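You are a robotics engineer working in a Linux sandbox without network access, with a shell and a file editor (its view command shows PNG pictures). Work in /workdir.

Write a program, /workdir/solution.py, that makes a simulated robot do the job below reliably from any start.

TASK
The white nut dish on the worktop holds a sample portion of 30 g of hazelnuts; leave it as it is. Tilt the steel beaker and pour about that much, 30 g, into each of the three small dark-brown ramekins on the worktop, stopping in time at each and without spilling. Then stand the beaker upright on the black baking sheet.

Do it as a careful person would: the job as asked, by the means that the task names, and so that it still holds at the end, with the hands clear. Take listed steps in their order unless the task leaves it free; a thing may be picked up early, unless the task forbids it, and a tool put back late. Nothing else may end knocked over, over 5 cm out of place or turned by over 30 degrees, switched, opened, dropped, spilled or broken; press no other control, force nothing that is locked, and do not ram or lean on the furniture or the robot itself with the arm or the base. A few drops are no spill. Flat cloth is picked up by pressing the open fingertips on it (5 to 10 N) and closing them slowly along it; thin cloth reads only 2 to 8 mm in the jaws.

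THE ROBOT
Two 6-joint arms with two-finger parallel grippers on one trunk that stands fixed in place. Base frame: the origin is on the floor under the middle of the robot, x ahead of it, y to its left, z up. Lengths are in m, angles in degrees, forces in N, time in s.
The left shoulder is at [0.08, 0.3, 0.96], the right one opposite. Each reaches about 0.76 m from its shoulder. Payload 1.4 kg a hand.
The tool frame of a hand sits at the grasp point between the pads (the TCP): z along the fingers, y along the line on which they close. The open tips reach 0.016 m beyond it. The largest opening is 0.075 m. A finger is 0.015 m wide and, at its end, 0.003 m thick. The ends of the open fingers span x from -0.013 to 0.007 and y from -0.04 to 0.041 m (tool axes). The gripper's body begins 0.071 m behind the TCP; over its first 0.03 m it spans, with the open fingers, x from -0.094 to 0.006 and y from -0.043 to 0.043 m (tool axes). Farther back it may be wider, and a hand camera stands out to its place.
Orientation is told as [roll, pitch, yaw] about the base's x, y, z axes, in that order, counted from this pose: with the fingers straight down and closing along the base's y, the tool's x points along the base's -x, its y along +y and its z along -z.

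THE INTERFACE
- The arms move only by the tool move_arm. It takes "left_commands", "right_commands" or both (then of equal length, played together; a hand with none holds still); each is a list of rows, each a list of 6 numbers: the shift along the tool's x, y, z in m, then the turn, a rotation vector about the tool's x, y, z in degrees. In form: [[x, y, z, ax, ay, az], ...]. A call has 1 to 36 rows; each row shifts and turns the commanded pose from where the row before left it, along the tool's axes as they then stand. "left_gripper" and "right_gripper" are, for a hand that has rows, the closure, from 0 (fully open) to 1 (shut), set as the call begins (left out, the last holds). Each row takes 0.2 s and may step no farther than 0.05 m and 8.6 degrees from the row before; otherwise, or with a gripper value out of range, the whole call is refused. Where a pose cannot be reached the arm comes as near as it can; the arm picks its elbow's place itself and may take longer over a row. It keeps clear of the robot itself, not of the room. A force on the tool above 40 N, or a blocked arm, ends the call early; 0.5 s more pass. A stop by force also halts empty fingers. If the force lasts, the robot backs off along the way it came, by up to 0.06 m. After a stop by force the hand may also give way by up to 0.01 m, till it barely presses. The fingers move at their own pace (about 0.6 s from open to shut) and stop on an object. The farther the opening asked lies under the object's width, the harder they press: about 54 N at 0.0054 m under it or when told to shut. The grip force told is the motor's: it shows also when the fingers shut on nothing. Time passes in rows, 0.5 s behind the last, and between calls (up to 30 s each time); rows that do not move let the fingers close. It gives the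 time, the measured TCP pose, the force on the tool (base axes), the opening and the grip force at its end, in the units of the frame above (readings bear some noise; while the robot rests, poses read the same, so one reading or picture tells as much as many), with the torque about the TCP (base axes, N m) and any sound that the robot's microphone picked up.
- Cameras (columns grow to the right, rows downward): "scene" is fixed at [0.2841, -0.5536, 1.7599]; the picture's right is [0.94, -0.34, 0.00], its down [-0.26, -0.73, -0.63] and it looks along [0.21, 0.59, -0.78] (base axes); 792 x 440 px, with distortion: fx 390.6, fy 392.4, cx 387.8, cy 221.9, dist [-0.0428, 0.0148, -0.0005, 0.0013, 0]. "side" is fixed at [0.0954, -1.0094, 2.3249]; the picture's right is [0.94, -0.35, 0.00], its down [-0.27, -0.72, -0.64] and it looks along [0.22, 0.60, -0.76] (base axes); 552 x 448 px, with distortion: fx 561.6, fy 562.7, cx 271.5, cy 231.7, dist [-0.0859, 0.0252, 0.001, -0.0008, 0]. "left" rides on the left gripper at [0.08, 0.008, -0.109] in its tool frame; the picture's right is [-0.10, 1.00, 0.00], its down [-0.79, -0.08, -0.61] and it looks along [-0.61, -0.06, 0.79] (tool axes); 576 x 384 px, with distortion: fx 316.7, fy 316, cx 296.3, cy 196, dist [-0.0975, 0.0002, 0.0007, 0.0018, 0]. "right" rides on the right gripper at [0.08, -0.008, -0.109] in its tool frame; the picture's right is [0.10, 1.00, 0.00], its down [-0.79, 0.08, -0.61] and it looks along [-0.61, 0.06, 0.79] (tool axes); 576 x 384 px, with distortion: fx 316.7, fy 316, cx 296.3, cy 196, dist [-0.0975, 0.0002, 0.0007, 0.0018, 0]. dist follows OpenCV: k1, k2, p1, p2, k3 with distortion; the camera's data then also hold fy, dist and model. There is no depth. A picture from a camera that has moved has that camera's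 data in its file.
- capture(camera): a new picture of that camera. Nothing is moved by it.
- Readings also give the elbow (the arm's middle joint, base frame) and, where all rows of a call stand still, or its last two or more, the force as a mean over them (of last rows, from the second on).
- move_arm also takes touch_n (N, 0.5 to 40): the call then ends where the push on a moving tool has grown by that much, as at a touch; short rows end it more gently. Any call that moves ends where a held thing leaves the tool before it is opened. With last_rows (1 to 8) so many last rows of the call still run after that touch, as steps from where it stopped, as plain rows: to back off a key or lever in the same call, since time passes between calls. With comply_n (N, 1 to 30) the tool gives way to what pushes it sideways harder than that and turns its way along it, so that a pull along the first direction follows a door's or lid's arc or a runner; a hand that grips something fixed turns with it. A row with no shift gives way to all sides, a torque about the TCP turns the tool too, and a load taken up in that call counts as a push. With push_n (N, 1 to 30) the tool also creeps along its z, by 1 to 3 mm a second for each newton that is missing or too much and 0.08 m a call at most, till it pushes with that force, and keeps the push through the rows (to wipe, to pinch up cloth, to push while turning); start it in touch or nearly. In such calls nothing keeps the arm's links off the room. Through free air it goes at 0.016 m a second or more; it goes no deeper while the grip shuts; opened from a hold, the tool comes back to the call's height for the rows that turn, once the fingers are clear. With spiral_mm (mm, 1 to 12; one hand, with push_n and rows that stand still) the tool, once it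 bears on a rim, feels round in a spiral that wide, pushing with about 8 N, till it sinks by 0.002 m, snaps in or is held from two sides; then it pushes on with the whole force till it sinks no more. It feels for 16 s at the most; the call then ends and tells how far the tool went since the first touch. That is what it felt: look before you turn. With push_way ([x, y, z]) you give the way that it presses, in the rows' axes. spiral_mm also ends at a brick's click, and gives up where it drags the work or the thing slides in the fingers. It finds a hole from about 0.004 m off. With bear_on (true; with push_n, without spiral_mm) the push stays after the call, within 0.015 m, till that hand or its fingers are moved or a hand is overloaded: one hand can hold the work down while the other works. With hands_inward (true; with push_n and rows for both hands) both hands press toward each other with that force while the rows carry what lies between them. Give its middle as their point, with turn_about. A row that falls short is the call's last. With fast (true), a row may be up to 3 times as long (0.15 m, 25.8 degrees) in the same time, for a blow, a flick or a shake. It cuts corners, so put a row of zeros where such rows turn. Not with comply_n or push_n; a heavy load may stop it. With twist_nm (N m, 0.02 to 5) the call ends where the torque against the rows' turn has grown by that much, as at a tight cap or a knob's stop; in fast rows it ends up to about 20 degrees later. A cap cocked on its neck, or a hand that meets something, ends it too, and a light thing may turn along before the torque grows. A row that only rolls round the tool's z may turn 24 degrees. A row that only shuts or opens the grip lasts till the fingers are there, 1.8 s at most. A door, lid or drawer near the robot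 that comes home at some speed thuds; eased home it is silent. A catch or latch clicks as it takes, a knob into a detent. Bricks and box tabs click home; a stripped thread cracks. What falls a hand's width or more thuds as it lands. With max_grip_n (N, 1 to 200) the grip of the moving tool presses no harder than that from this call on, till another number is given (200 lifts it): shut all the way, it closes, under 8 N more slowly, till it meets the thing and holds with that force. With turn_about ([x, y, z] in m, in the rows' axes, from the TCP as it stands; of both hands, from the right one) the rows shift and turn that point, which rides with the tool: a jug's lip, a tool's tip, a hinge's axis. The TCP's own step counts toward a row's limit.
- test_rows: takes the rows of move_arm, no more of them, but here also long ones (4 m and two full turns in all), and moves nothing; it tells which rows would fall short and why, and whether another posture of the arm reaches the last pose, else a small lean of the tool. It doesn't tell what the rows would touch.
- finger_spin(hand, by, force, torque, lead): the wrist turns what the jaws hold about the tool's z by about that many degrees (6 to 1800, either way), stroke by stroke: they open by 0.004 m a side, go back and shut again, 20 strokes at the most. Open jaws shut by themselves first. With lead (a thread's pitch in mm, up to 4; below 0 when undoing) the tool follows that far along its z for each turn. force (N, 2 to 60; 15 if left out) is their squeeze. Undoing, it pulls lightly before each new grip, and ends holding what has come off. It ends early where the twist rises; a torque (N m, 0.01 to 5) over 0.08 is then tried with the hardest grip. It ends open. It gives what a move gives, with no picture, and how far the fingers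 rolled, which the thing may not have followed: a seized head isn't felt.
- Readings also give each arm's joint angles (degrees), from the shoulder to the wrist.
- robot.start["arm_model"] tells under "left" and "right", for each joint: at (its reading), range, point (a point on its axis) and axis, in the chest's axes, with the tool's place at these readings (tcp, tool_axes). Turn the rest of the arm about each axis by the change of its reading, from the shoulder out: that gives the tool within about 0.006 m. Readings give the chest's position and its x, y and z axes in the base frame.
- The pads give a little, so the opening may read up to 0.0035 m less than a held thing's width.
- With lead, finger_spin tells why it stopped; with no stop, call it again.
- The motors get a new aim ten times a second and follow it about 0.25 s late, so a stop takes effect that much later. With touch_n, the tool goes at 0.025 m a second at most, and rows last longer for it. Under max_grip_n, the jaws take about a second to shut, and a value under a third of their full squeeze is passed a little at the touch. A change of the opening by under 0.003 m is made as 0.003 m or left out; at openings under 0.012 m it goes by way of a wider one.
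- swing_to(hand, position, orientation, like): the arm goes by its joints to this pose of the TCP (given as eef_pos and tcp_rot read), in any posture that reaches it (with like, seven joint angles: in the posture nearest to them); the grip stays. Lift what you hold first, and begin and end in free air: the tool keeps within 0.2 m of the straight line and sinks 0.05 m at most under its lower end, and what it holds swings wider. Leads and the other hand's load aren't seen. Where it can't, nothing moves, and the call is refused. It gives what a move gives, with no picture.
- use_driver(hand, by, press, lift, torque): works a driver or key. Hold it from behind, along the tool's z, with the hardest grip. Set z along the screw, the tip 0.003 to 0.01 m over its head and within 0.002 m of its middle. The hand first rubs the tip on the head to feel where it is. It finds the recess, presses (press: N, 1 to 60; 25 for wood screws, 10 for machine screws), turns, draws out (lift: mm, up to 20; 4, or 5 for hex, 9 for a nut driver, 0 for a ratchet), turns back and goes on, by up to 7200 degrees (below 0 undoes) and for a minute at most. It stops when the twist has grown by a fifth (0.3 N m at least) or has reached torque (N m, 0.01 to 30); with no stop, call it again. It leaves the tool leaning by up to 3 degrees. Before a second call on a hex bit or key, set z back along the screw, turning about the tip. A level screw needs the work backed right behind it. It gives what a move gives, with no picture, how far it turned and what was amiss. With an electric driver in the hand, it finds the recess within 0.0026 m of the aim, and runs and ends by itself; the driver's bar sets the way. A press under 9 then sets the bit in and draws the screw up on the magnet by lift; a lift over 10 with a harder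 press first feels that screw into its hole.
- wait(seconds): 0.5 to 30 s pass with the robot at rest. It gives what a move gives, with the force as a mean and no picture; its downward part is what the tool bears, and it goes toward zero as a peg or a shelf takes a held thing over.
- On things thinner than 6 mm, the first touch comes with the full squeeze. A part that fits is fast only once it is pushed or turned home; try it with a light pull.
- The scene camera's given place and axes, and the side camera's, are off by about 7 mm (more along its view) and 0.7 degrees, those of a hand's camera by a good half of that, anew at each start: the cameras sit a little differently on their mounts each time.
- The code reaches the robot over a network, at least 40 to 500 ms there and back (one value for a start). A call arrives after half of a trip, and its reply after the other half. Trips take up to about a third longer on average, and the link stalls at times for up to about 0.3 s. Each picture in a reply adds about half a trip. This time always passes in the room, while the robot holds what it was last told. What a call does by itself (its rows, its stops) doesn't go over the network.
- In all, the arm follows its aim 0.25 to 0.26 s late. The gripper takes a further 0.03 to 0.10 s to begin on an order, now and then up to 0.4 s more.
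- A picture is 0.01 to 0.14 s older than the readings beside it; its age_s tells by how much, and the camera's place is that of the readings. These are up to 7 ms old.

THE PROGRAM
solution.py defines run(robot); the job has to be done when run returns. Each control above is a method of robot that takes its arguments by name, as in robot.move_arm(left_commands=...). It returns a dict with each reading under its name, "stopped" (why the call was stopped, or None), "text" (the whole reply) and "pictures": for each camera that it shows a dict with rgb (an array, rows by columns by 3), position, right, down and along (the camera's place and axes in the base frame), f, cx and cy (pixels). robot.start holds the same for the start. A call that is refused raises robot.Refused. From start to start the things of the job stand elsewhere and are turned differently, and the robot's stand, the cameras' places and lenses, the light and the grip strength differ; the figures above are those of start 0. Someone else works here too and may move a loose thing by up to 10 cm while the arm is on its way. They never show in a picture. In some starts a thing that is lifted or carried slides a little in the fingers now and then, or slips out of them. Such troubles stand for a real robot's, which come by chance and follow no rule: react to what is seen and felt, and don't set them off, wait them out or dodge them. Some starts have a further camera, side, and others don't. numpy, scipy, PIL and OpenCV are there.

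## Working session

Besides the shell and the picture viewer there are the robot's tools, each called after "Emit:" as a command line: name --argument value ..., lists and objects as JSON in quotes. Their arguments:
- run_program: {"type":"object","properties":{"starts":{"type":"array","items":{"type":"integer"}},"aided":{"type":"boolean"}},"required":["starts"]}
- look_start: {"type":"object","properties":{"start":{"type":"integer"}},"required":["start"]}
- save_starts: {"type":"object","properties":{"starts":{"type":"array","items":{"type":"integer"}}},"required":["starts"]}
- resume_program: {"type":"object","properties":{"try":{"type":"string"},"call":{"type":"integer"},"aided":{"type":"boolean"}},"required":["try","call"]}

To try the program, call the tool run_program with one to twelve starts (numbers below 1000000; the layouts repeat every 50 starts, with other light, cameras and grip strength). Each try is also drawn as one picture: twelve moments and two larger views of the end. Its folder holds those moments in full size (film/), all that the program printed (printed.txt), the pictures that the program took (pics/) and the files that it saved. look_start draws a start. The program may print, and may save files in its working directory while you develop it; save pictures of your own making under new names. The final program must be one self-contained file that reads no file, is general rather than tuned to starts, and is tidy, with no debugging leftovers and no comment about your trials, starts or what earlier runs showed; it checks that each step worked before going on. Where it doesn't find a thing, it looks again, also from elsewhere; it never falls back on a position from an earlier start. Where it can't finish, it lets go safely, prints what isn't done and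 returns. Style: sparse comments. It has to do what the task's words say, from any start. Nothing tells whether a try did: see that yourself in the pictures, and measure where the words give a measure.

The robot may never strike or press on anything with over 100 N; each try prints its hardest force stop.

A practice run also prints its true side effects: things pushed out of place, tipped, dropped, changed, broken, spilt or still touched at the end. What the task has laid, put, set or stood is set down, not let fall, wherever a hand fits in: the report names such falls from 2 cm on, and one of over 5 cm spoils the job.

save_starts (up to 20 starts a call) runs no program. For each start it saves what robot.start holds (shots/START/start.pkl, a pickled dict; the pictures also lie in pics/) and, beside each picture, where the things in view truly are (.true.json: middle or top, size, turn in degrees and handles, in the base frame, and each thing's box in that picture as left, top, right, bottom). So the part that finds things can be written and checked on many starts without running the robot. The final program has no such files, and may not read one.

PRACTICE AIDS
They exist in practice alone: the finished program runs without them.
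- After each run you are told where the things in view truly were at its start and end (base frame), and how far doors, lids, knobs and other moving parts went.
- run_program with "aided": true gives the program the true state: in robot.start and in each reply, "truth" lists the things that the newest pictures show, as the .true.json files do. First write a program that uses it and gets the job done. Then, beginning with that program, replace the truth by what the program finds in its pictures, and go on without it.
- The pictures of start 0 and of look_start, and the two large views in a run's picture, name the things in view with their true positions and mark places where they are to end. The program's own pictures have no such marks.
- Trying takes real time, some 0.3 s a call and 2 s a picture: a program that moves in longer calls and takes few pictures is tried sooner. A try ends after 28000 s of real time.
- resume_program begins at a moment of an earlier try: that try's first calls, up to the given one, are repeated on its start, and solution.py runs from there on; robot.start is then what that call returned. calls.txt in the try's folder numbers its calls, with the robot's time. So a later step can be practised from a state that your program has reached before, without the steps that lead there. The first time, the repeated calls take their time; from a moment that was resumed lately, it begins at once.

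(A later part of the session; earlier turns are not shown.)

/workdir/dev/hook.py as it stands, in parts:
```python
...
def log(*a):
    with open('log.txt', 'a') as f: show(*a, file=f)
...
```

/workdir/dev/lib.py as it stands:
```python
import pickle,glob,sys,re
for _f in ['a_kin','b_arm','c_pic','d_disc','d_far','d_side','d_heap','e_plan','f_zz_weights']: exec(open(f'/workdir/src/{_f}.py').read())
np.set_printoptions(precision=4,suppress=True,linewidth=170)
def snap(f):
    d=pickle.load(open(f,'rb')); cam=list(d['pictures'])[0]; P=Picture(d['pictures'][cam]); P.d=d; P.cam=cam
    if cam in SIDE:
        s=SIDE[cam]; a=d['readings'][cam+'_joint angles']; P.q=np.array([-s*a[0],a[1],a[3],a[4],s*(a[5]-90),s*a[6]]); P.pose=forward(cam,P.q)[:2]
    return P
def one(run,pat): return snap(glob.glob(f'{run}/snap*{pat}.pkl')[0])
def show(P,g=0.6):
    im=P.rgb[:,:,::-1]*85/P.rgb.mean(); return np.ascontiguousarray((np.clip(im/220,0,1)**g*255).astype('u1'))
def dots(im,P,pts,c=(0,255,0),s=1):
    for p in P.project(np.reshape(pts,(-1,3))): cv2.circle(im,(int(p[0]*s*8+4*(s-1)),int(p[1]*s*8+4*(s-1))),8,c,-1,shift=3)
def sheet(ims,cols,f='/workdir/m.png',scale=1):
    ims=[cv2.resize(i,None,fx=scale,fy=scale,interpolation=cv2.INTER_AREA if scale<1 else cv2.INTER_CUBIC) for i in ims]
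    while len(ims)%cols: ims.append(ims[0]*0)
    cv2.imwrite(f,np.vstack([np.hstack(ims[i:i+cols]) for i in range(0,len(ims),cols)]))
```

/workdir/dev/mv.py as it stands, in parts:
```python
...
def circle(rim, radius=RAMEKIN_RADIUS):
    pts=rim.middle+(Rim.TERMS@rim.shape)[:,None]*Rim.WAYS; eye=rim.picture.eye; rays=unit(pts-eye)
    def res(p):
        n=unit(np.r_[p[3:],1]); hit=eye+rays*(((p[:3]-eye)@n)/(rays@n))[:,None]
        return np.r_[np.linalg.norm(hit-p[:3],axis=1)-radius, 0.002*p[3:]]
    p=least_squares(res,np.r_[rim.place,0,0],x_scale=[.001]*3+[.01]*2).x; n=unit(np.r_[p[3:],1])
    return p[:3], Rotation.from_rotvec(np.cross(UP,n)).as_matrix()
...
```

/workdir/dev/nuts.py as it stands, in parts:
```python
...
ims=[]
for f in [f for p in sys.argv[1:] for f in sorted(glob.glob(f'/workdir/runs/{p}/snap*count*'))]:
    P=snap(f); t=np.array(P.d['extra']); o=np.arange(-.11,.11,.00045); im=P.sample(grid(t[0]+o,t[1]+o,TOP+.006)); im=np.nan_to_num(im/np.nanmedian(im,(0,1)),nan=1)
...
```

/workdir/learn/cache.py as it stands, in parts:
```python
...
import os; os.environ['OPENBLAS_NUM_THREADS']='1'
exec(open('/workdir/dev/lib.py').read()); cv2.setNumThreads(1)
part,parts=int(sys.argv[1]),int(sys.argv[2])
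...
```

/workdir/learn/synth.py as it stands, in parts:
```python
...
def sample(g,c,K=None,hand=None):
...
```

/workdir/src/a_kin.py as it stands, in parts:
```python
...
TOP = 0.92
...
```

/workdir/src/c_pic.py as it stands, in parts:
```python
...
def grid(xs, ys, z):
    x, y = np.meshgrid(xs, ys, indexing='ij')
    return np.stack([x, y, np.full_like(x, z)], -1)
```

Emit:
run_program --starts '[37,39,57,62,69,117,85,36,122,83,103,76]' --aided true

```text
start 37: the program ran to its end; ended at 358 s after 163 calls; force stops 0; side effects: ramekin tipped; ramekin on the floor; ramekin broken; spilled 84 ml or g; ramekin was pushed out of place; ramekin was pushed out of place; picture: runs/035_start37/film.png
truly, at the start (base frame, m): steel beaker middle [0.69, 0.0, 0.983], turned -105.0 degrees; ramekin middle [0.481, 0.055, 0.941], turned -122.0 degrees; ramekin middle [0.447, 0.27, 0.941], turned -90.0 degrees; ramekin middle [0.608, 0.142, 0.941], turned 0.0 degrees; small baking sheet middle [0.536, -0.25, 0.93], turned 35.0 degrees; bowl cupboard drawer middle [0.599, 0.35, 0.792], slid to 0.0 (shut 0.0, open 0.41); food box cupboard drawer middle [0.6, -0.165, 0.793], slid to 0.0 (shut 0.0, open 0.41)
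truly, at the end (base frame, m): steel beaker middle [0.55, -0.254, 0.988], turned -150.0 degrees; ramekin middle [-0.112, 0.77, 0.021], turned -180.0 degrees; ramekin middle [110.005, 8.601, -59.979], turned 5.0 degrees; ramekin middle [-0.226, 0.602, 0.021], turned -171.0 degrees; small baking sheet middle [0.536, -0.25, 0.93], turned 35.0 degrees; nut dish middle [0.76, 0.18, 0.943], turned 0.0 degrees; bowl cupboard drawer middle [0.599, 0.35, 0.792], slid to 0.0 (shut 0.0, open 0.41)
truly, parts that move: bowl cupboard drawer slides from 0 (shut) to 410 (open) mm: 0 at the start, 0 to 0 on the way, 0 at the end; food box cupboard drawer slides from 0 (shut) to 410 (open) mm: 0 at the start, 0 to 0 on the way, 0 at the end; switch turns from 0 (shut) to 14 (open) degrees: 0 at the start, 0 to 0 on the way, 0 at the end; lid turns from 0 (shut) to 82 (open) degrees: -0 at the start, -0 to -0 on the way, -0 at the end; lid turns from 0 (shut) to 82 (open) degrees: -0 at the start, -0 to -0 on the way, -0 at the end; front right hob knob turns from 0 (shut) to 240 (open) degrees: -0 at the start, -0 to -0 on the way, -0 at the end
R 2:34 1:32 0:35 c115 t233 real 1498
weighing [35.5 31.9 34.1] 101.5

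start 39: the program ran to its end; ended at 764 s after 426 calls; force stops 0; side effects: none; picture: runs/035_start39/film.png
truly, at the start (base frame, m): steel beaker middle [0.603, -0.026, 0.983], turned -161.0 degrees; ramekin middle [0.485, 0.084, 0.941], turned -81.0 degrees; ramekin middle [0.486, 0.262, 0.941], turned -91.0 degrees; ramekin middle [0.628, 0.165, 0.941], turned 11.0 degrees; small baking sheet middle [0.538, -0.318, 0.93], turned 95.0 degrees; bowl cupboard drawer middle [0.599, 0.3, 0.792], slid to 0.0 (shut 0.0, open 0.41); food box cupboard drawer middle [0.6, -0.215, 0.793], slid to 0.0 (shut 0.0, open 0.41); front right hob knob middle [0.391, 0.71, 0.805], turned to -0.0 degrees (shut 0.0, open 240.0)
truly, at the end (base frame, m): steel beaker middle [0.511, -0.083, 0.983], turned -160.0 degrees; ramekin middle [0.485, 0.084, 0.941], turned -81.0 degrees; ramekin middle [0.486, 0.262, 0.941], turned -91.0 degrees; ramekin middle [0.628, 0.165, 0.941], turned 11.0 degrees; small baking sheet middle [0.538, -0.318, 0.93], turned 95.0 degrees; bowl cupboard drawer middle [0.599, 0.3, 0.792], slid to 0.0 (shut 0.0, open 0.41); food box cupboard drawer middle [0.6, -0.215, 0.793], slid to 0.0 (shut 0.0, open 0.41); front right hob knob middle [0.391, 0.71, 0.805], turned to -0.0 degrees (shut 0.0, open 240.0)
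truly, parts that move: bowl cupboard drawer slides from 0 (shut) to 410 (open) mm: 0 at the start, 0 to 0 on the way, 0 at the end; food box cupboard drawer slides from 0 (shut) to 410 (open) mm: 0 at the start, 0 to 0 on the way, 0 at the end; front right hob knob turns from 0 (shut) to 240 (open) degrees: -0 at the start, -0 to -0 on the way, -0 at the end; switch turns from 0 (shut) to 14 (open) degrees: 0 at the start, 0 to 0 on the way, 0 at the end; lid turns from 0 (shut) to 82 (open) degrees: -0 at the start, -0 to -0 on the way, -0 at the end
Giving up: dev cap.
Not done: the beaker is not known to stand on the baking sheet.
R 1:26 L L 2:30 L R 1:26 L 0:9 R 1:25 L 0:30 1:29 R c426 t763 real 3714

start 57: the program ran to its end; ended at 449 s after 204 calls; force stops 0; side effects: ramekin tipped; ramekin on the floor; ramekin broken; spilled 45 ml or g; ramekin was pushed out of place; ramekin was dropped, not set down; picture: runs/035_start57/film.png
truly, at the start (base frame, m): steel beaker middle [0.638, -0.162, 0.983], turned 59.0 degrees; ramekin middle [0.461, -0.113, 0.941], turned -96.0 degrees; ramekin middle [0.469, 0.078, 0.941], turned 161.0 degrees; ramekin middle [0.622, 0.03, 0.941], turned 116.0 degrees; small baking sheet middle [0.612, -0.393, 0.93], turned -153.0 degrees; food box cupboard drawer middle [0.6, -0.315, 0.793], slid to 0.0 (shut 0.0, open 0.41); bowl cupboard drawer middle [0.599, 0.2, 0.792], slid to 0.0 (shut 0.0, open 0.41); front right hob knob middle [0.391, 0.61, 0.805], turned to -0.0 degrees (shut 0.0, open 240.0)
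truly, at the end (base frame, m): steel beaker middle [0.645, -0.417, 0.988], turned -27.0 degrees; ramekin middle [0.496, -0.079, 0.941], turned -82.0 degrees; ramekin middle [110.002, 8.45, -59.979], turned -56.0 degrees; ramekin middle [-0.181, 0.648, 0.021], turned -68.0 degrees; small baking sheet middle [0.612, -0.393, 0.93], turned -153.0 degrees; bowl cupboard drawer middle [0.599, 0.2, 0.792], slid to 0.0 (shut 0.0, open 0.41); nut dish middle [0.76, 0.03, 0.943], turned 0.0 degrees; food box cupboard drawer middle [0.6, -0.315, 0.793], slid to 0.0 (shut 0.0, open 0.41)
truly, parts that move: food box cupboard drawer slides from 0 (shut) to 410 (open) mm: 0 at the start, 0 to 0 on the way, 0 at the end; bowl cupboard drawer slides from 0 (shut) to 410 (open) mm: 0 at the start, 0 to 0 on the way, 0 at the end; front right hob knob turns from 0 (shut) to 240 (open) degrees: -0 at the start, -0 to -0 on the way, -0 at the end; switch turns from 0 (shut) to 14 (open) degrees: 0 at the start, 0 to 0 on the way, 0 at the end; lid turns from 0 (shut) to 82 (open) degrees: -0 at the start, -0 to -0 on the way, -0 at the end
R 2:35 0:31 1:30 c167 t348 real 2345
weighing [30.5 30.  34.9] 95.4
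scatter 1 the left arm was stopped: stopped in row 4 (left hand): the held thing left the tool; the commanded pose is now the measured one

start 62: the program ran to its end; ended at 665 s after 269 calls; force stops 0; side effects: ramekin tipped; ramekin on the floor; ramekin broken; spilled 101 ml or g; ramekin was pushed out of place; ramekin was pushed out of place; picture: runs/035_start62/film.png
truly, at the start (base frame, m): steel beaker middle [0.735, -0.11, 0.983], turned -162.0 degrees; ramekin middle [0.474, 0.011, 0.941], turned 164.0 degrees; ramekin middle [0.608, 0.223, 0.941], turned 55.0 degrees; ramekin middle [0.666, 0.073, 0.941], turned 162.0 degrees; small baking sheet middle [0.548, -0.295, 0.929], turned -4.0 degrees; bowl cupboard drawer middle [0.649, 0.3, 0.792], slid to 0.0 (shut 0.0, open 0.41); food box cupboard drawer middle [0.65, -0.215, 0.793], slid to 0.0 (shut 0.0, open 0.41)
truly, at the end (base frame, m): steel beaker middle [0.539, -0.282, 0.987], turned -131.0 degrees; ramekin middle [109.055, 8.553, -59.979], turned -54.0 degrees; ramekin middle [-0.004, 0.714, 0.026], turned 99.0 degrees; ramekin middle [0.102, 0.826, 0.026], turned 10.0 degrees; small baking sheet middle [0.548, -0.295, 0.929], turned -4.0 degrees; bowl cupboard drawer middle [0.649, 0.3, 0.792], slid to 0.0 (shut 0.0, open 0.41); nut dish middle [0.81, 0.13, 0.943], turned 0.0 degrees
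truly, parts that move: bowl cupboard drawer slides from 0 (shut) to 410 (open) mm: 0 at the start, 0 to 0 on the way, 0 at the end; food box cupboard drawer slides from 0 (shut) to 410 (open) mm: 0 at the start, 0 to 0 on the way, 0 at the end; switch turns from 0 (shut) to 14 (open) degrees: 0 at the start, 0 to 0 on the way, 0 at the end; lid turns from 0 (shut) to 82 (open) degrees: -0 at the start, -0 to -0 on the way, -0 at the end; lid turns from 0 (shut) to 82 (open) degrees: -0 at the start, -0 to -0 on the way, -0 at the end; front right hob knob turns from 0 (shut) to 240 (open) degrees: -0 at the start, -0 to -0 on the way, -0 at the end
R 0:38 L 2:9 L 1:31 2:31 R c220 t518 real 2755
weighing [38.4 30.9 30.9] 100.2

start 69: the program ran to its end; ended at 561 s after 274 calls; force stops 0; side effects: none; picture: runs/035_start69/film.png
truly, at the start (base frame, m): steel beaker middle [0.713, -0.112, 0.983], turned 78.0 degrees; ramekin middle [0.522, 0.018, 0.941], turned -132.0 degrees; ramekin middle [0.624, 0.244, 0.941], turned 18.0 degrees; ramekin middle [0.659, 0.105, 0.941], turned 175.0 degrees; small baking sheet middle [0.651, -0.32, 0.929], turned 7.0 degrees; food box cupboard drawer middle [0.7, -0.265, 0.793], slid to 0.0 (shut 0.0, open 0.41); bowl cupboard drawer middle [0.699, 0.25, 0.792], slid to 0.0 (shut 0.0, open 0.41); front right hob knob middle [0.491, 0.66, 0.805], turned to -0.0 degrees (shut 0.0, open 240.0)
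truly, at the end (base frame, m): steel beaker middle [0.655, -0.318, 0.987], turned 62.0 degrees; ramekin middle [0.522, 0.018, 0.941], turned -132.0 degrees; ramekin middle [0.624, 0.244, 0.941], turned 18.0 degrees; ramekin middle [0.659, 0.105, 0.941], turned 175.0 degrees; small baking sheet middle [0.651, -0.32, 0.929], turned 7.0 degrees
truly, parts that move: food box cupboard drawer slides from 0 (shut) to 410 (open) mm: 0 at the start, 0 to 0 on the way, 0 at the end; bowl cupboard drawer slides from 0 (shut) to 410 (open) mm: 0 at the start, 0 to 0 on the way, 0 at the end; front right hob knob turns from 0 (shut) to 240 (open) degrees: -0 at the start, -0 to -0 on the way, -0 at the end; switch turns from 0 (shut) to 14 (open) degrees: 0 at the start, 0 to 0 on the way, 0 at the end; lid turns from 0 (shut) to 82 (open) degrees: -0 at the start, -0 to -0 on the way, -0 at the end
R 0:0 L 2:12 L 1:32 2:12 L 0:30 L 2:32 R c274 t561 real 3056

start 117: the program ran to its end; ended at 520 s after 303 calls; force stops 0; side effects: none; picture: runs/035_start117/film.png
truly, at the start (base frame, m): steel beaker middle [0.596, -0.069, 0.983], turned -55.0 degrees; ramekin middle [0.416, 0.054, 0.941], turned -55.0 degrees; ramekin middle [0.412, 0.269, 0.941], turned 53.0 degrees; ramekin middle [0.565, 0.139, 0.941], turned 97.0 degrees; small baking sheet middle [0.575, -0.3, 0.93], turned 140.0 degrees; bowl cupboard drawer middle [0.549, 0.3, 0.792], slid to 0.0 (shut 0.0, open 0.41); nut dish middle [0.71, 0.13, 0.943], turned 0.0 degrees
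truly, at the end (base frame, m): steel beaker middle [0.577, -0.284, 0.988], turned -27.0 degrees; ramekin middle [0.416, 0.054, 0.941], turned -55.0 degrees; ramekin middle [0.412, 0.269, 0.941], turned 53.0 degrees; ramekin middle [0.565, 0.139, 0.941], turned 97.0 degrees; small baking sheet middle [0.575, -0.3, 0.93], turned 140.0 degrees; bowl cupboard drawer middle [0.549, 0.3, 0.792], slid to 0.0 (shut 0.0, open 0.41); food box cupboard drawer middle [0.55, -0.215, 0.793], slid to 0.0 (shut 0.0, open 0.41)
truly, parts that move: bowl cupboard drawer slides from 0 (shut) to 410 (open) mm: 0 at the start, 0 to 0 on the way, 0 at the end; food box cupboard drawer slides from 0 (shut) to 410 (open) mm: 0 at the start, 0 to 0 on the way, 0 at the end; switch turns from 0 (shut) to 14 (open) degrees: 0 at the start, 0 to 0 on the way, 0 at the end; lid turns from 0 (shut) to 82 (open) degrees: -0 at the start, -0 to -0 on the way, -0 at the end
R 0:29 R R 2:22 R R 1:31 R 2:22 R 2:29 c303 t520 real 2778

start 85: the program ran to its end; ended at 534 s after 243 calls; force stops 0; side effects: ramekin broken; spilled 82 ml or g; ramekin was pushed out of place; ramekin was pushed out of place; ramekin was dropped, not set down; ramekin was dropped, not set down; picture: runs/035_start85/film.png
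truly, at the start (base frame, m): steel beaker middle [0.72, -0.077, 0.983], turned -23.0 degrees; ramekin middle [0.51, -0.014, 0.941], turned 87.0 degrees; ramekin middle [0.519, 0.211, 0.941], turned -54.0 degrees; ramekin middle [0.679, 0.107, 0.941], turned -156.0 degrees; small baking sheet middle [0.624, -0.342, 0.929], turned -11.0 degrees; food box cupboard drawer middle [0.7, -0.265, 0.793], slid to 0.0 (shut 0.0, open 0.41); bowl cupboard drawer middle [0.699, 0.25, 0.792], slid to 0.0 (shut 0.0, open 0.41)
truly, at the end (base frame, m): steel beaker middle [0.643, -0.34, 0.987], turned -46.0 degrees; ramekin middle [-0.271, 0.685, 0.021], turned 150.0 degrees; ramekin middle [110.104, 8.503, -59.977], turned 55.0 degrees; ramekin middle [-0.063, 0.695, 0.021], turned -52.0 degrees; small baking sheet middle [0.624, -0.342, 0.929], turned -11.0 degrees; bowl cupboard drawer middle [0.699, 0.25, 0.792], slid to 0.0 (shut 0.0, open 0.41); nut dish middle [0.86, 0.08, 0.943], turned 0.0 degrees
truly, parts that move: food box cupboard drawer slides from 0 (shut) to 410 (open) mm: 0 at the start, 0 to 0 on the way, 0 at the end; bowl cupboard drawer slides from 0 (shut) to 410 (open) mm: 0 at the start, 0 to 0 on the way, 0 at the end; front right hob knob turns from 0 (shut) to 240 (open) degrees: -0 at the start, -0 to -0 on the way, -0 at the end; switch turns from 0 (shut) to 14 (open) degrees: 0 at the start, 0 to 0 on the way, 0 at the end; lid turns from 0 (shut) to 82 (open) degrees: -0 at the start, -0 to -0 on the way, -0 at the end; back right hob knob turns from 0 (shut) to 240 (open) degrees: -0 at the start, -0 to -0 on the way, -0 at the end; back left hob knob turns from 0 (shut) to 240 (open) degrees: -0 at the start, -0 to -0 on the way,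 -0 at the end; front left hob knob turns from 0 (shut) to 240 (open) degrees: -0 at the start, -0 to -0 on the way, -0 at the end
R 0:30 1:30 L 2:31 R c190 t390 real 2395
weighing [29.9 30.3 31.2] 91.4

start 36: the program ran to its end; ended at 513 s after 242 calls; force stops 0; side effects: ramekin broken; spilled 92 ml or g; ramekin was pushed out of place; ramekin was pushed out of place; ramekin was dropped, not set down; ramekin was dropped, not set down; picture: runs/035_start36/film.png
truly, at the start (base frame, m): steel beaker middle [0.725, -0.059, 0.983], turned -136.0 degrees; ramekin middle [0.551, 0.067, 0.941], turned -151.0 degrees; ramekin middle [0.481, 0.27, 0.941], turned 106.0 degrees; ramekin middle [0.678, 0.152, 0.941], turned -175.0 degrees; small baking sheet middle [0.563, -0.31, 0.93], turned -102.0 degrees; bowl cupboard drawer middle [0.649, 0.3, 0.792], slid to 0.0 (shut 0.0, open 0.41); food box cupboard drawer middle [0.65, -0.215, 0.793], slid to 0.0 (shut 0.0, open 0.41)
truly, at the end (base frame, m): steel beaker middle [0.57, -0.302, 0.988], turned -167.0 degrees; ramekin middle [0.088, 0.745, 0.024], turned -27.0 degrees; ramekin middle [110.054, 8.553, -59.98], turned -160.0 degrees; ramekin middle [0.09, 0.747, 0.036], turned -27.0 degrees; small baking sheet middle [0.563, -0.31, 0.93], turned -102.0 degrees; bowl cupboard drawer middle [0.649, 0.3, 0.792], slid to 0.0 (shut 0.0, open 0.41); nut dish middle [0.81, 0.13, 0.943], turned 0.0 degrees
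truly, parts that move: bowl cupboard drawer slides from 0 (shut) to 410 (open) mm: 0 at the start, 0 to 0 on the way, 0 at the end; food box cupboard drawer slides from 0 (shut) to 410 (open) mm: 0 at the start, 0 to 0 on the way, 0 at the end; switch turns from 0 (shut) to 14 (open) degrees: 0 at the start, 0 to 0 on the way, 0 at the end; lid turns from 0 (shut) to 82 (open) degrees: -0 at the start, -0 to -0 on the way, -0 at the end; front right hob knob turns from 0 (shut) to 240 (open) degrees: -0 at the start, -0 to -0 on the way, -0 at the end; back right hob knob turns from 0 (shut) to 240 (open) degrees: -0 at the start, -0 to -0 on the way, -0 at the end; back left hob knob turns from 0 (shut) to 240 (open) degrees: -0 at the start, -0 to -0 on the way, -0 at the end
R 1:36 0:35 L 2:37 R c192 t381 real 2269
weighing [34.5 35.9 37.3] 107.7

start 122: the program ran to its end; ended at 506 s after 243 calls; force stops 0; side effects: ramekin tipped; ramekin on the floor; ramekin broken; spilled 75 ml or g; ramekin was pushed out of place; ramekin was pushed out of place; picture: runs/035_start122/film.png
truly, at the start (base frame, m): steel beaker middle [0.681, -0.069, 0.983], turned -28.0 degrees; ramekin middle [0.485, 0.091, 0.941], turned 23.0 degrees; ramekin middle [0.503, 0.297, 0.941], turned 80.0 degrees; ramekin middle [0.621, 0.154, 0.941], turned -120.0 degrees; small baking sheet middle [0.614, -0.307, 0.929], turned -177.0 degrees; bowl cupboard drawer middle [0.599, 0.3, 0.792], slid to 0.0 (shut 0.0, open 0.41); food box cupboard drawer middle [0.6, -0.215, 0.793], slid to 0.0 (shut 0.0, open 0.41)
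truly, at the end (base frame, m): steel beaker middle [0.628, -0.295, 0.987], turned -67.0 degrees; ramekin middle [-0.363, 0.613, 0.021], turned 100.0 degrees; ramekin middle [110.003, 8.551, -59.98], turned -171.0 degrees; ramekin middle [-0.251, 0.697, 0.021], turned -1.0 degrees; small baking sheet middle [0.614, -0.307, 0.929], turned -177.0 degrees; nut dish middle [0.76, 0.13, 0.943], turned 0.0 degrees; bowl cupboard drawer middle [0.599, 0.3, 0.792], slid to 0.0 (shut 0.0, open 0.41); food box cupboard drawer middle [0.6, -0.215, 0.793], slid to 0.0 (shut 0.0, open 0.41)
truly, parts that move: bowl cupboard drawer slides from 0 (shut) to 410 (open) mm: 0 at the start, 0 to 0 on the way, 0 at the end; food box cupboard drawer slides from 0 (shut) to 410 (open) mm: 0 at the start, 0 to 0 on the way, 0 at the end; switch turns from 0 (shut) to 14 (open) degrees: 0 at the start, 0 to 0 on the way, 0 at the end; lid turns from 0 (shut) to 82 (open) degrees: -0 at the start, -0 to -0 on the way, -0 at the end
R 1:31 L 2:30 0:30 R c191 t376 real 2259
weighing [29.6 30.9 29.6] 90.1

start 83: the program ran to its end; ended at 418 s after 189 calls; force stops 0; side effects: ramekin tipped; ramekin on the floor; ramekin broken; spilled 82 ml or g; ramekin was pushed out of place; ramekin was pushed out of place; picture: runs/035_start83/film.png
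truly, at the start (base frame, m): steel beaker middle [0.708, -0.161, 0.983], turned -134.0 degrees; ramekin middle [0.492, -0.127, 0.941], turned -144.0 degrees; ramekin middle [0.498, 0.122, 0.941], turned -66.0 degrees; ramekin middle [0.667, -0.037, 0.941], turned 10.0 degrees; small baking sheet middle [0.567, -0.355, 0.929], turned -159.0 degrees; front right hob knob middle [0.441, 0.61, 0.805], turned to -0.0 degrees (shut 0.0, open 240.0); food box cupboard drawer middle [0.65, -0.315, 0.793], slid to 0.0 (shut 0.0, open 0.41); bowl cupboard drawer middle [0.649, 0.2, 0.792], slid to 0.0 (shut 0.0, open 0.41)
truly, at the end (base frame, m): steel beaker middle [0.569, -0.364, 0.987], turned 158.0 degrees; ramekin middle [-0.124, 0.651, 0.021], turned -121.0 degrees; ramekin middle [110.053, 8.453, -59.98], turned 57.0 degrees; ramekin middle [-0.178, 0.544, 0.021], turned -154.0 degrees; small baking sheet middle [0.567, -0.355, 0.929], turned -159.0 degrees; bowl cupboard drawer middle [0.649, 0.2, 0.792], slid to 0.0 (shut 0.0, open 0.41); nut dish middle [0.81, 0.03, 0.943], turned 0.0 degrees
truly, parts that move: front right hob knob turns from 0 (shut) to 240 (open) degrees: -0 at the start, -0 to -0 on the way, -0 at the end; food box cupboard drawer slides from 0 (shut) to 410 (open) mm: 0 at the start, 0 to 0 on the way, 0 at the end; bowl cupboard drawer slides from 0 (shut) to 410 (open) mm: 0 at the start, 0 to 0 on the way, 0 at the end; back right hob knob turns from 0 (shut) to 240 (open) degrees: -0 at the start, -0 to -0 on the way, -0 at the end; switch turns from 0 (shut) to 14 (open) degrees: 0 at the start, 0 to 0 on the way, 0 at the end; lid turns from 0 (shut) to 82 (open) degrees: -0 at the start, -0 to -0 on the way, -0 at the end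; lid turns from 0 (shut) to 82 (open) degrees: -0 at the start, -0 to -0 on the way, -0 at the end; back left hob knob turns from 0 (shut) to 240 (open) degrees: -0 at the start, -0 to -0 on the way, -0 at the end
R 2:29 0:30 1:30 c136 t276 real 1662
weighing [29.9 29.9 29.3] 89.1

start 103: the program ran to its end; ended at 372 s after 168 calls; force stops 0; side effects: ramekin tipped; ramekin tipped; ramekin on the floor; ramekin on the floor; ramekin broken; spilled 89 ml or g; picture: runs/035_start103/film.png
truly, at the start (base frame, m): steel beaker middle [0.581, -0.151, 0.983], turned 46.0 degrees; ramekin middle [0.47, -0.025, 0.941], turned -176.0 degrees; ramekin middle [0.523, 0.204, 0.941], turned 3.0 degrees; ramekin middle [0.617, 0.026, 0.941], turned -174.0 degrees; small baking sheet middle [0.563, -0.347, 0.93], turned 94.0 degrees; food box cupboard drawer middle [0.6, -0.265, 0.793], slid to 0.0 (shut 0.0, open 0.41); bowl cupboard drawer middle [0.599, 0.25, 0.792], slid to 0.0 (shut 0.0, open 0.41); front right hob knob middle [0.391, 0.66, 0.805], turned to -0.0 degrees (shut 0.0, open 240.0)
truly, at the end (base frame, m): steel beaker middle [0.583, -0.346, 0.988], turned 30.0 degrees; ramekin middle [-0.235, 0.698, 0.021], turned -114.0 degrees; ramekin middle [110.005, 8.503, -59.978], turned 111.0 degrees; ramekin middle [-0.16, 0.746, 0.021], turned -48.0 degrees; small baking sheet middle [0.563, -0.347, 0.93], turned 94.0 degrees; bowl cupboard drawer middle [0.599, 0.25, 0.792], slid to 0.0 (shut 0.0, open 0.41); nut dish middle [0.76, 0.08, 0.943], turned 0.0 degrees; food box cupboard drawer middle [0.6, -0.265, 0.793], slid to 0.0 (shut 0.0, open 0.41)
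truly, parts that move: food box cupboard drawer slides from 0 (shut) to 410 (open) mm: 0 at the start, 0 to 0 on the way, 0 at the end; bowl cupboard drawer slides from 0 (shut) to 410 (open) mm: 0 at the start, 0 to 0 on the way, 0 at the end; front right hob knob turns from 0 (shut) to 240 (open) degrees: -0 at the start, -0 to -0 on the way, -0 at the end; lid turns from 0 (shut) to 82 (open) degrees: -0 at the start, -0 to -0 on the way, -0 at the end; switch turns from 0 (shut) to 14 (open) degrees: 0 at the start, 0 to 0 on the way, 0 at the end; back right hob knob turns from 0 (shut) to 240 (open) degrees: -0 at the start, -0 to -0 on the way, -0 at the end; back left hob knob turns from 0 (shut) to 240 (open) degrees: -0 at the start, -0 to -0 on the way, -0 at the end; front left hob knob turns from 0 (shut) to 240 (open) degrees: -0 at the start, -0 to -0 on the way, -0 at the end
R 0:34 2:29 1:31 c116 t240 real 1534
weighing [33.9 31.4 29.1] 94.5

start 76: the program ran to its end; ended at 513 s after 225 calls; force stops 0; side effects: ramekin broken; spilled 79 ml or g; ramekin was pushed out of place; ramekin was pushed out of place; ramekin was dropped, not set down; ramekin was dropped, not set down; picture: runs/035_start76/film.png
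truly, at the start (base frame, m): steel beaker middle [0.625, 0.042, 0.983], turned 164.0 degrees; ramekin middle [0.495, 0.083, 0.941], turned 91.0 degrees; ramekin middle [0.438, 0.267, 0.941], turned -144.0 degrees; ramekin middle [0.624, 0.22, 0.941], turned 111.0 degrees; small baking sheet middle [0.612, -0.269, 0.93], turned -172.0 degrees; bowl cupboard drawer middle [0.599, 0.35, 0.792], slid to 0.0 (shut 0.0, open 0.41); food box cupboard drawer middle [0.6, -0.165, 0.793], slid to 0.0 (shut 0.0, open 0.41)
truly, at the end (base frame, m): steel beaker middle [0.611, -0.262, 0.988], turned 155.0 degrees; ramekin middle [-0.12, 0.702, 0.021], turned -119.0 degrees; ramekin middle [110.004, 8.603, -59.977], turned -43.0 degrees; ramekin middle [-0.14, 0.571, 0.021], turned -175.0 degrees; small baking sheet middle [0.612, -0.269, 0.93], turned -172.0 degrees; nut dish middle [0.76, 0.18, 0.943], turned 0.0 degrees; bowl cupboard drawer middle [0.599, 0.35, 0.792], slid to 0.0 (shut 0.0, open 0.41)
truly, parts that move: bowl cupboard drawer slides from 0 (shut) to 410 (open) mm: 0 at the start, 0 to 0 on the way, 0 at the end; food box cupboard drawer slides from 0 (shut) to 410 (open) mm: 0 at the start, 0 to 0 on the way, 0 at the end; switch turns from 0 (shut) to 14 (open) degrees: 0 at the start, 0 to 0 on the way, 0 at the end; lid turns from 0 (shut) to 82 (open) degrees: -0 at the start, -0 to -0 on the way, -0 at the end; front right hob knob turns from 0 (shut) to 240 (open) degrees: -0 at the start, -0 to -0 on the way, -0 at the end
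L 2:29 1:31 0:31 R c174 t372 real 2239
weighing [31.2 30.7 29.2] 91.1
```

```bash
cd /workdir; cat learn/c.log; for s in 39 117 69; do echo "== $s"; grep -v "^far" runs/035_start$s/log.txt | cut -c1-210; done
```

```text
6836
6879
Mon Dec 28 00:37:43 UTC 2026
23825 weights
5000 267 synth 25-39: bias -1.20 sd 3.39 | <8: 0.86
10000 521 synth 25-39: bias 0.34 sd 3.29 | <8: 0.98
15000 788 synth 25-39: bias 1.22 sd 3.30 | <8: 1.03
20000 1105 synth 25-39: bias 0.16 sd 3.28 | <8: 0.83
25000 1426 synth 25-39: bias -1.91 sd 2.87 | <8: 0.77
30000 1786 synth 25-39: bias 0.60 sd 2.93 | <8: 0.90
35000 2094 synth 25-39: bias -0.02 sd 2.97 | <8: 0.81
40000 2392 synth 25-39: bias -0.10 sd 2.79 | <8: 0.74
== 39
grasp right c15 [619,-19,1046] [-12,-2,3] stretch -0.30 rise 0.004 o65.7 d53 a-0 sw-0 oh6
lift c17 load 0.29 o65.7 d55 a0 sw-2 oh10
fill 1 r c61 :0 83:0 85:0 87:0 89:0 91:6 10 90.9:14 90.3:11 91.7:11 93.2:9 94.7:11 96.3:14 95.9:13 97.4:18 96.3:15 97.4:17 98.6:19 21 99.4:20 100.4:26 o59.3 d78 a11 sw9 oh22 (15, 23)
put right c70 [510,-105,1049] [5,6,-2] o59.3 d78 a11 sw9 oh22
grasp left c83 [519,-103,1029] [0,0,6] stretch -0.30 rise -0.009 o67.3 d54 a-1 sw0 oh5
lift c85 load 0.34 o69.5 d14 a-3 sw-5 oh-23
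put left c94 [519,-102,1036] [10,2,1] o69.5 d14 a-3 sw-5 oh-23
grasp left c108 [529,-103,1030] [-1,0,5] stretch -0.30 rise -0.010 o63.1 d52 a-1 sw-0 oh5
lift c110 load 0.27 o63.1 d55 a0 sw-5 oh14
fill 2 l c161 :0 87.7:0 89.7:0 91.7:0 93.7:0 95.7:10 95.3:15 94.5:22 92.5:26 91.4:26 92.2:24 93:24 93.8:23 94.6:21 95.4:23 96.2:27 95.2:29 96:29 96.8:26 97.6:30 o60.0 d74 a6 sw4 oh22 (15, 23)
put left c170 [498,-90,1035] [10,-4,3] o60.0 d74 a6 sw4 oh22
grasp left c183 [511,-94,1030] [-1,-1,5] stretch -0.30 rise -0.009 o61.9 d53 a-1 sw0 oh5
   !! 184 stopped in row 7 (left hand): the held thing left the tool; the commanded pose is now the measured one
Looking again: the left arm was stopped: stopped in row 7 (left hand): the held thing left the tool; the commanded pose is now the measured one.
grasp right c204 [526,-97,1045] [-7,6,9] stretch -0.30 rise 0.009 o62.3 d55 a-1 sw0 oh7
lift c206 load 0.21 o62.3 d52 a-4 sw-0 oh2
fill 1 r c219 :26 88.1:24 88.9:25 89.9:26 o61.6 d44 a-2 sw6 oh-7 (15, 23)
put right c229 [515,-105,1054] [9,7,-3] o61.6 d44 a-2 sw6 oh-7
grasp left c243 [515,-102,1031] [-1,-1,6] stretch -0.30 rise -0.008 o67.3 d53 a0 sw0 oh7
lift c245 load 0.22 o67.3 d56 a-1 sw-3 oh10
fill 0 l c280 :0 83:0 85:0 87:0 89:0 91:0 93:0 95:0 97:2 5 5 99:5 101:6 103:8 105:8 107:10 109:9 o60.4 d70 a13 sw22 oh2 (35, 23)
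put left c289 [495,-105,1037] [9,-3,1] o60.4 d70 a13 sw22 oh2
grasp right c304 [516,-109,1045] [-4,3,6] stretch -0.30 rise 0.006 o63.1 d52 a-1 sw-0 oh5
lift c306 load 0.21 o63.1 d45 a-5 sw-2 oh-3
fill 1 r c312 :25 o62.3 d41 a-8 sw-2 oh-8 (35, 23)
put right c322 [513,-105,1051] [-2,3,1] o62.3 d41 a-8 sw-2 oh-8
grasp left c335 [506,-104,1030] [-2,-3,6] stretch -0.30 rise -0.009 o66.1 d51 a-0 sw-0 oh5
lift c337 load 0.30 o66.1 d55 a-1 sw-5 oh12
fill 0 l c366 11 88.4:10 90.4:10 92.4:9 94.4:12 94.1:20 91.8:20 92.7:25 91.4:25 92.2:25 93:26 93.8:30 o61.9 d57 a2 sw-6 oh17 (15, 23)
fill 1 l c394 :23 92.6:23 93.4:23 94.2:23 95:24 95.8:23 96.6:24 97.4:23 98.2:27 97.1:28 97.9:29 o60.8 d69 a5 sw5 oh17 (15, 23)
put left c403 [501,-90,1036] [9,1,3] o60.8 d69 a5 sw5 oh17
grasp right c418 [522,-89,1046] [-4,2,6] stretch -0.30 rise 0.007 o67.3 d53 a-1 sw-0 oh6
   !! 419 stopped in row 6 (right hand): the held thing left the tool; the commanded pose is now the measured one
Looking again: the right arm was stopped: stopped in row 6 (right hand): the held thing left the tool; the commanded pose is now the measured one.
Giving up: dev cap.
Estimated portions: 30 g, 29 g, 30 g
Not done: the beaker is not known to stand on the baking sheet.
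== 117
grasp right c15 [610,-68,1018] [3,-5,7] stretch -0.30 rise -0.021 o62.5 d54 a-1 sw0 oh6
lift c17 load 0.24 o62.5 d49 a-4 sw-5 oh4
fill 0 r c48 :0 83:0 85:6 10 84.8:11 86.4:17 84.9:20 24 83.7:27 28 84.5:29 o59.4 d77 a8 sw5 oh25 (15, 23)
put right c57 [676,-165,1024] [11,2,5] o59.4 d77 a8 sw5 oh25
grasp right c72 [693,-155,1020] [-10,-8,5] stretch -0.30 rise -0.021 o61.9 d51 a-2 sw-0 oh3
lift c74 load 0.31 o65.3 d17 a6 sw-6 oh-12
put right c83 [683,-163,1024] [10,-5,3] o65.3 d17 a6 sw-6 oh-12
grasp right c101 [695,-161,1020] [-10,-7,5] stretch -0.30 rise -0.020 o61.9 d52 a-2 sw-0 oh4
lift c103 load 0.37 o61.9 d56 a-1 sw-5 oh13
fill 2 r c128 :0 83:2 85:2 87:2 89:5 10 88.8:12 16 88.3:20 87.2:21 88.1:22 o59.0 d82 a11 sw9 oh26 (15, 23)
put right c137 [433,-195,1025] [11,1,-3] o59.0 d82 a11 sw9 oh26
grasp right c152 [452,-189,1019] [2,-4,5] stretch -0.30 rise -0.020 o62.3 d54 a-1 sw-0 oh6
lift c154 load 0.22 o65.2 d17 a-8 sw3 oh-29
put right c163 [455,-193,1025] [9,2,-1] o65.2 d17 a-8 sw3 oh-29
grasp right c178 [472,-189,1020] [1,-2,5] stretch -0.30 rise -0.020 o62.1 d54 a-1 sw-0 oh6
lift c180 load 0.24 o62.1 d49 a-8 sw-5 oh1
fill 1 r c211 :0 85.2:0 87.2:0 89.2:0 91.2:4 8 8 92.9:11 92.6:11 94.2:17 92.7:23 91.2:24 92:31 o60.3 d67 a-4 sw1 oh11 (15, 23)
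put right c220 [433,-90,1025] [10,4,-1] o60.3 d67 a-4 sw1 oh11
grasp right c235 [447,-82,1020] [-1,-4,4] stretch -0.30 rise -0.021 o61.6 d55 a-1 sw0 oh7
lift c237 load 0.18 o61.6 d57 a-2 sw-4 oh11
fill 2 r c242 :22 o64.4 d26 a-2 sw-1 oh-15 (15, 23)
put right c251 [538,-45,1024] [11,7,-1] o64.4 d26 a-2 sw-1 oh-15
grasp right c266 [554,-32,1019] [-2,-6,3] stretch -0.30 rise -0.023 o61.7 d54 a0 sw0 oh7
lift c268 load 0.22 o61.7 d57 a-0 sw-4 oh13
fill 2 r c289 22 88.5:23 89.6:22 90.9:22 92.2:24 28 91.1:29 o61.4 d60 a-1 sw-6 oh17 (15, 23)
put right c300 [575,-291,1022] [-4,-2,5] o60.8 d62 a-0 sw-5 oh19
Estimated portions: 29 g, 31 g, 29 g
== 69
grasp right c13 [717,-103,1039] [-6,-11,10] stretch -0.30 rise 0.004 o63.3 d54 a0 sw-0 oh8
lift c15 load 0.34 o66.0 d54 a0 sw-0 oh8
fill 0 r c18 :0 o65.7 d54 a0 sw-0 oh8 None
put right c27 [535,-150,1049] [8,3,62] o65.7 d54 a0 sw-0 oh8
grasp left c42 [593,-140,1033] [4,8,14] stretch -0.30 rise 0.002 o64.5 d53 a0 sw0 oh6
lift c44 load 0.27 o64.5 d54 a2 sw-4 oh13
fill 2 l c65 0 83:0 85:0 87:0 89:0 91:2 2 93:5 11 92.5:12 o60.2 d76 a12 sw7 oh25 (15, 23)
put left c74 [542,-120,1047] [1,-4,0] o60.2 d76 a12 sw7 oh25
grasp left c86 [541,-130,1033] [6,5,12] stretch -0.30 rise 0.000 o63.1 d52 a-1 sw-0 oh5
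lift c88 load 0.30 o63.1 d54 a-3 sw-4 oh9
fill 1 l c110 :0 86.6:0 88.6:1 90.6:6 6 92.4:13 91.6:13 93.1:16 25 90.5:32 o61.7 d61 a-0 sw-1 oh13 (15, 23)
fill 2 l c121 :14 88.5:13 89.9:12 91.5:12 93:12 o60.2 d76 a5 sw5 oh21 (15, 23)
put left c130 [542,-120,1045] [2,-8,1] o60.2 d76 a5 sw5 oh21
grasp left c146 [541,-133,1033] [6,5,13] stretch -0.30 rise 0.001 o63.1 d54 a-1 sw0 oh6
lift c148 load 0.29 o63.1 d56 a-3 sw-3 oh9
fill 0 l c185 :0 88.8:0 90.8:0 92.8:4 8 12 92.3:15 14 93.6:18 92.9:19 93.9:22 22 94.7:24 25 95.5:27 30 o60.1 d77 a4 sw5 oh20 (15, 23)
put left c194 [537,-150,1046] [7,-1,1] o60.1 d77 a4 sw5 oh20
grasp left c209 [541,-159,1034] [4,7,13] stretch -0.30 rise 0.002 o63.1 d50 a-2 sw-0 oh3
lift c211 load 0.21 o63.1 d51 a-1 sw-4 oh7
fill 2 l c233 :12 90.2:12 92.2:13 94.2:12 96.2:12 98.2:11 100.2:14 17 19 32 o60.5 d74 a7 sw4 oh23 (15, 23)
put left c242 [543,-120,1047] [5,-6,-1] o60.5 d74 a7 sw4 oh23
grasp right c258 [543,-115,1038] [-6,-15,11] stretch -0.30 rise 0.004 o62.7 d55 a0 sw0 oh8
lift c260 load 0.23 o62.7 d58 a-2 sw-3 oh11
put right c271 [644,-314,1049] [7,-7,4] o62.0 d58 a2 sw-3 oh16
Estimated portions: 30 g, 32 g, 32 g
```

```bash
cd /workdir; python learn/cache.py 0 1 035 ; cat > dev/nuts2.py <<'E'
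exec(open('/workdir/dev/lib.py').read())
ims=[]
for f in [f for p in sys.argv[1:] for f in sorted(glob.glob(f'/workdir/runs/{p}/snap*count*'))]:
    P=snap(f); t=np.array(P.d['extra']); o=np.arange(-.135,.135,.00072); im=P.sample(grid(t[0]+o,t[1]+o,TOP+.006)); im=np.nan_to_num(im/np.nanmedian(im,(0,1)),nan=.85)
    r=np.log(im[...,0]+.1)-np.log(im[...,1:].mean(-1)+.1); R=im[...,0]*(cv2.GaussianBlur(r,(0,0),1)>.2); b=cv2.GaussianBlur(R,(0,0),2.8)
    ok=(b==cv2.dilate(b,cv2.getStructuringElement(cv2.MORPH_ELLIPSE,(15,15))))&(cv2.GaussianBlur(r,(0,0),2.5)>.3)
    i=np.ascontiguousarray((np.clip(im[...,::-1]/1.0,0,1)**.75*255).astype('u1'))
    for y,x in np.argwhere(ok): cv2.circle(i,(int(x),int(y)),1,(0,255,0),-1)
    cv2.putText(i,'%s k%s: %d'%(f.split('start')[1].split('/')[0],f[-5],ok.sum()),(4,18),0,.6,(255,0,0),2); ims.append(i)
sheet(ims,4)
E
python dev/nuts2.py 035_start{37,62,85,36,122,83,103,76}; grep -h scatter runs/035_*/log.txt
```

```text
scatter 1 the left arm was stopped: stopped in row 4 (left hand): the held thing left the tool; the commanded pose is now the measured one
```

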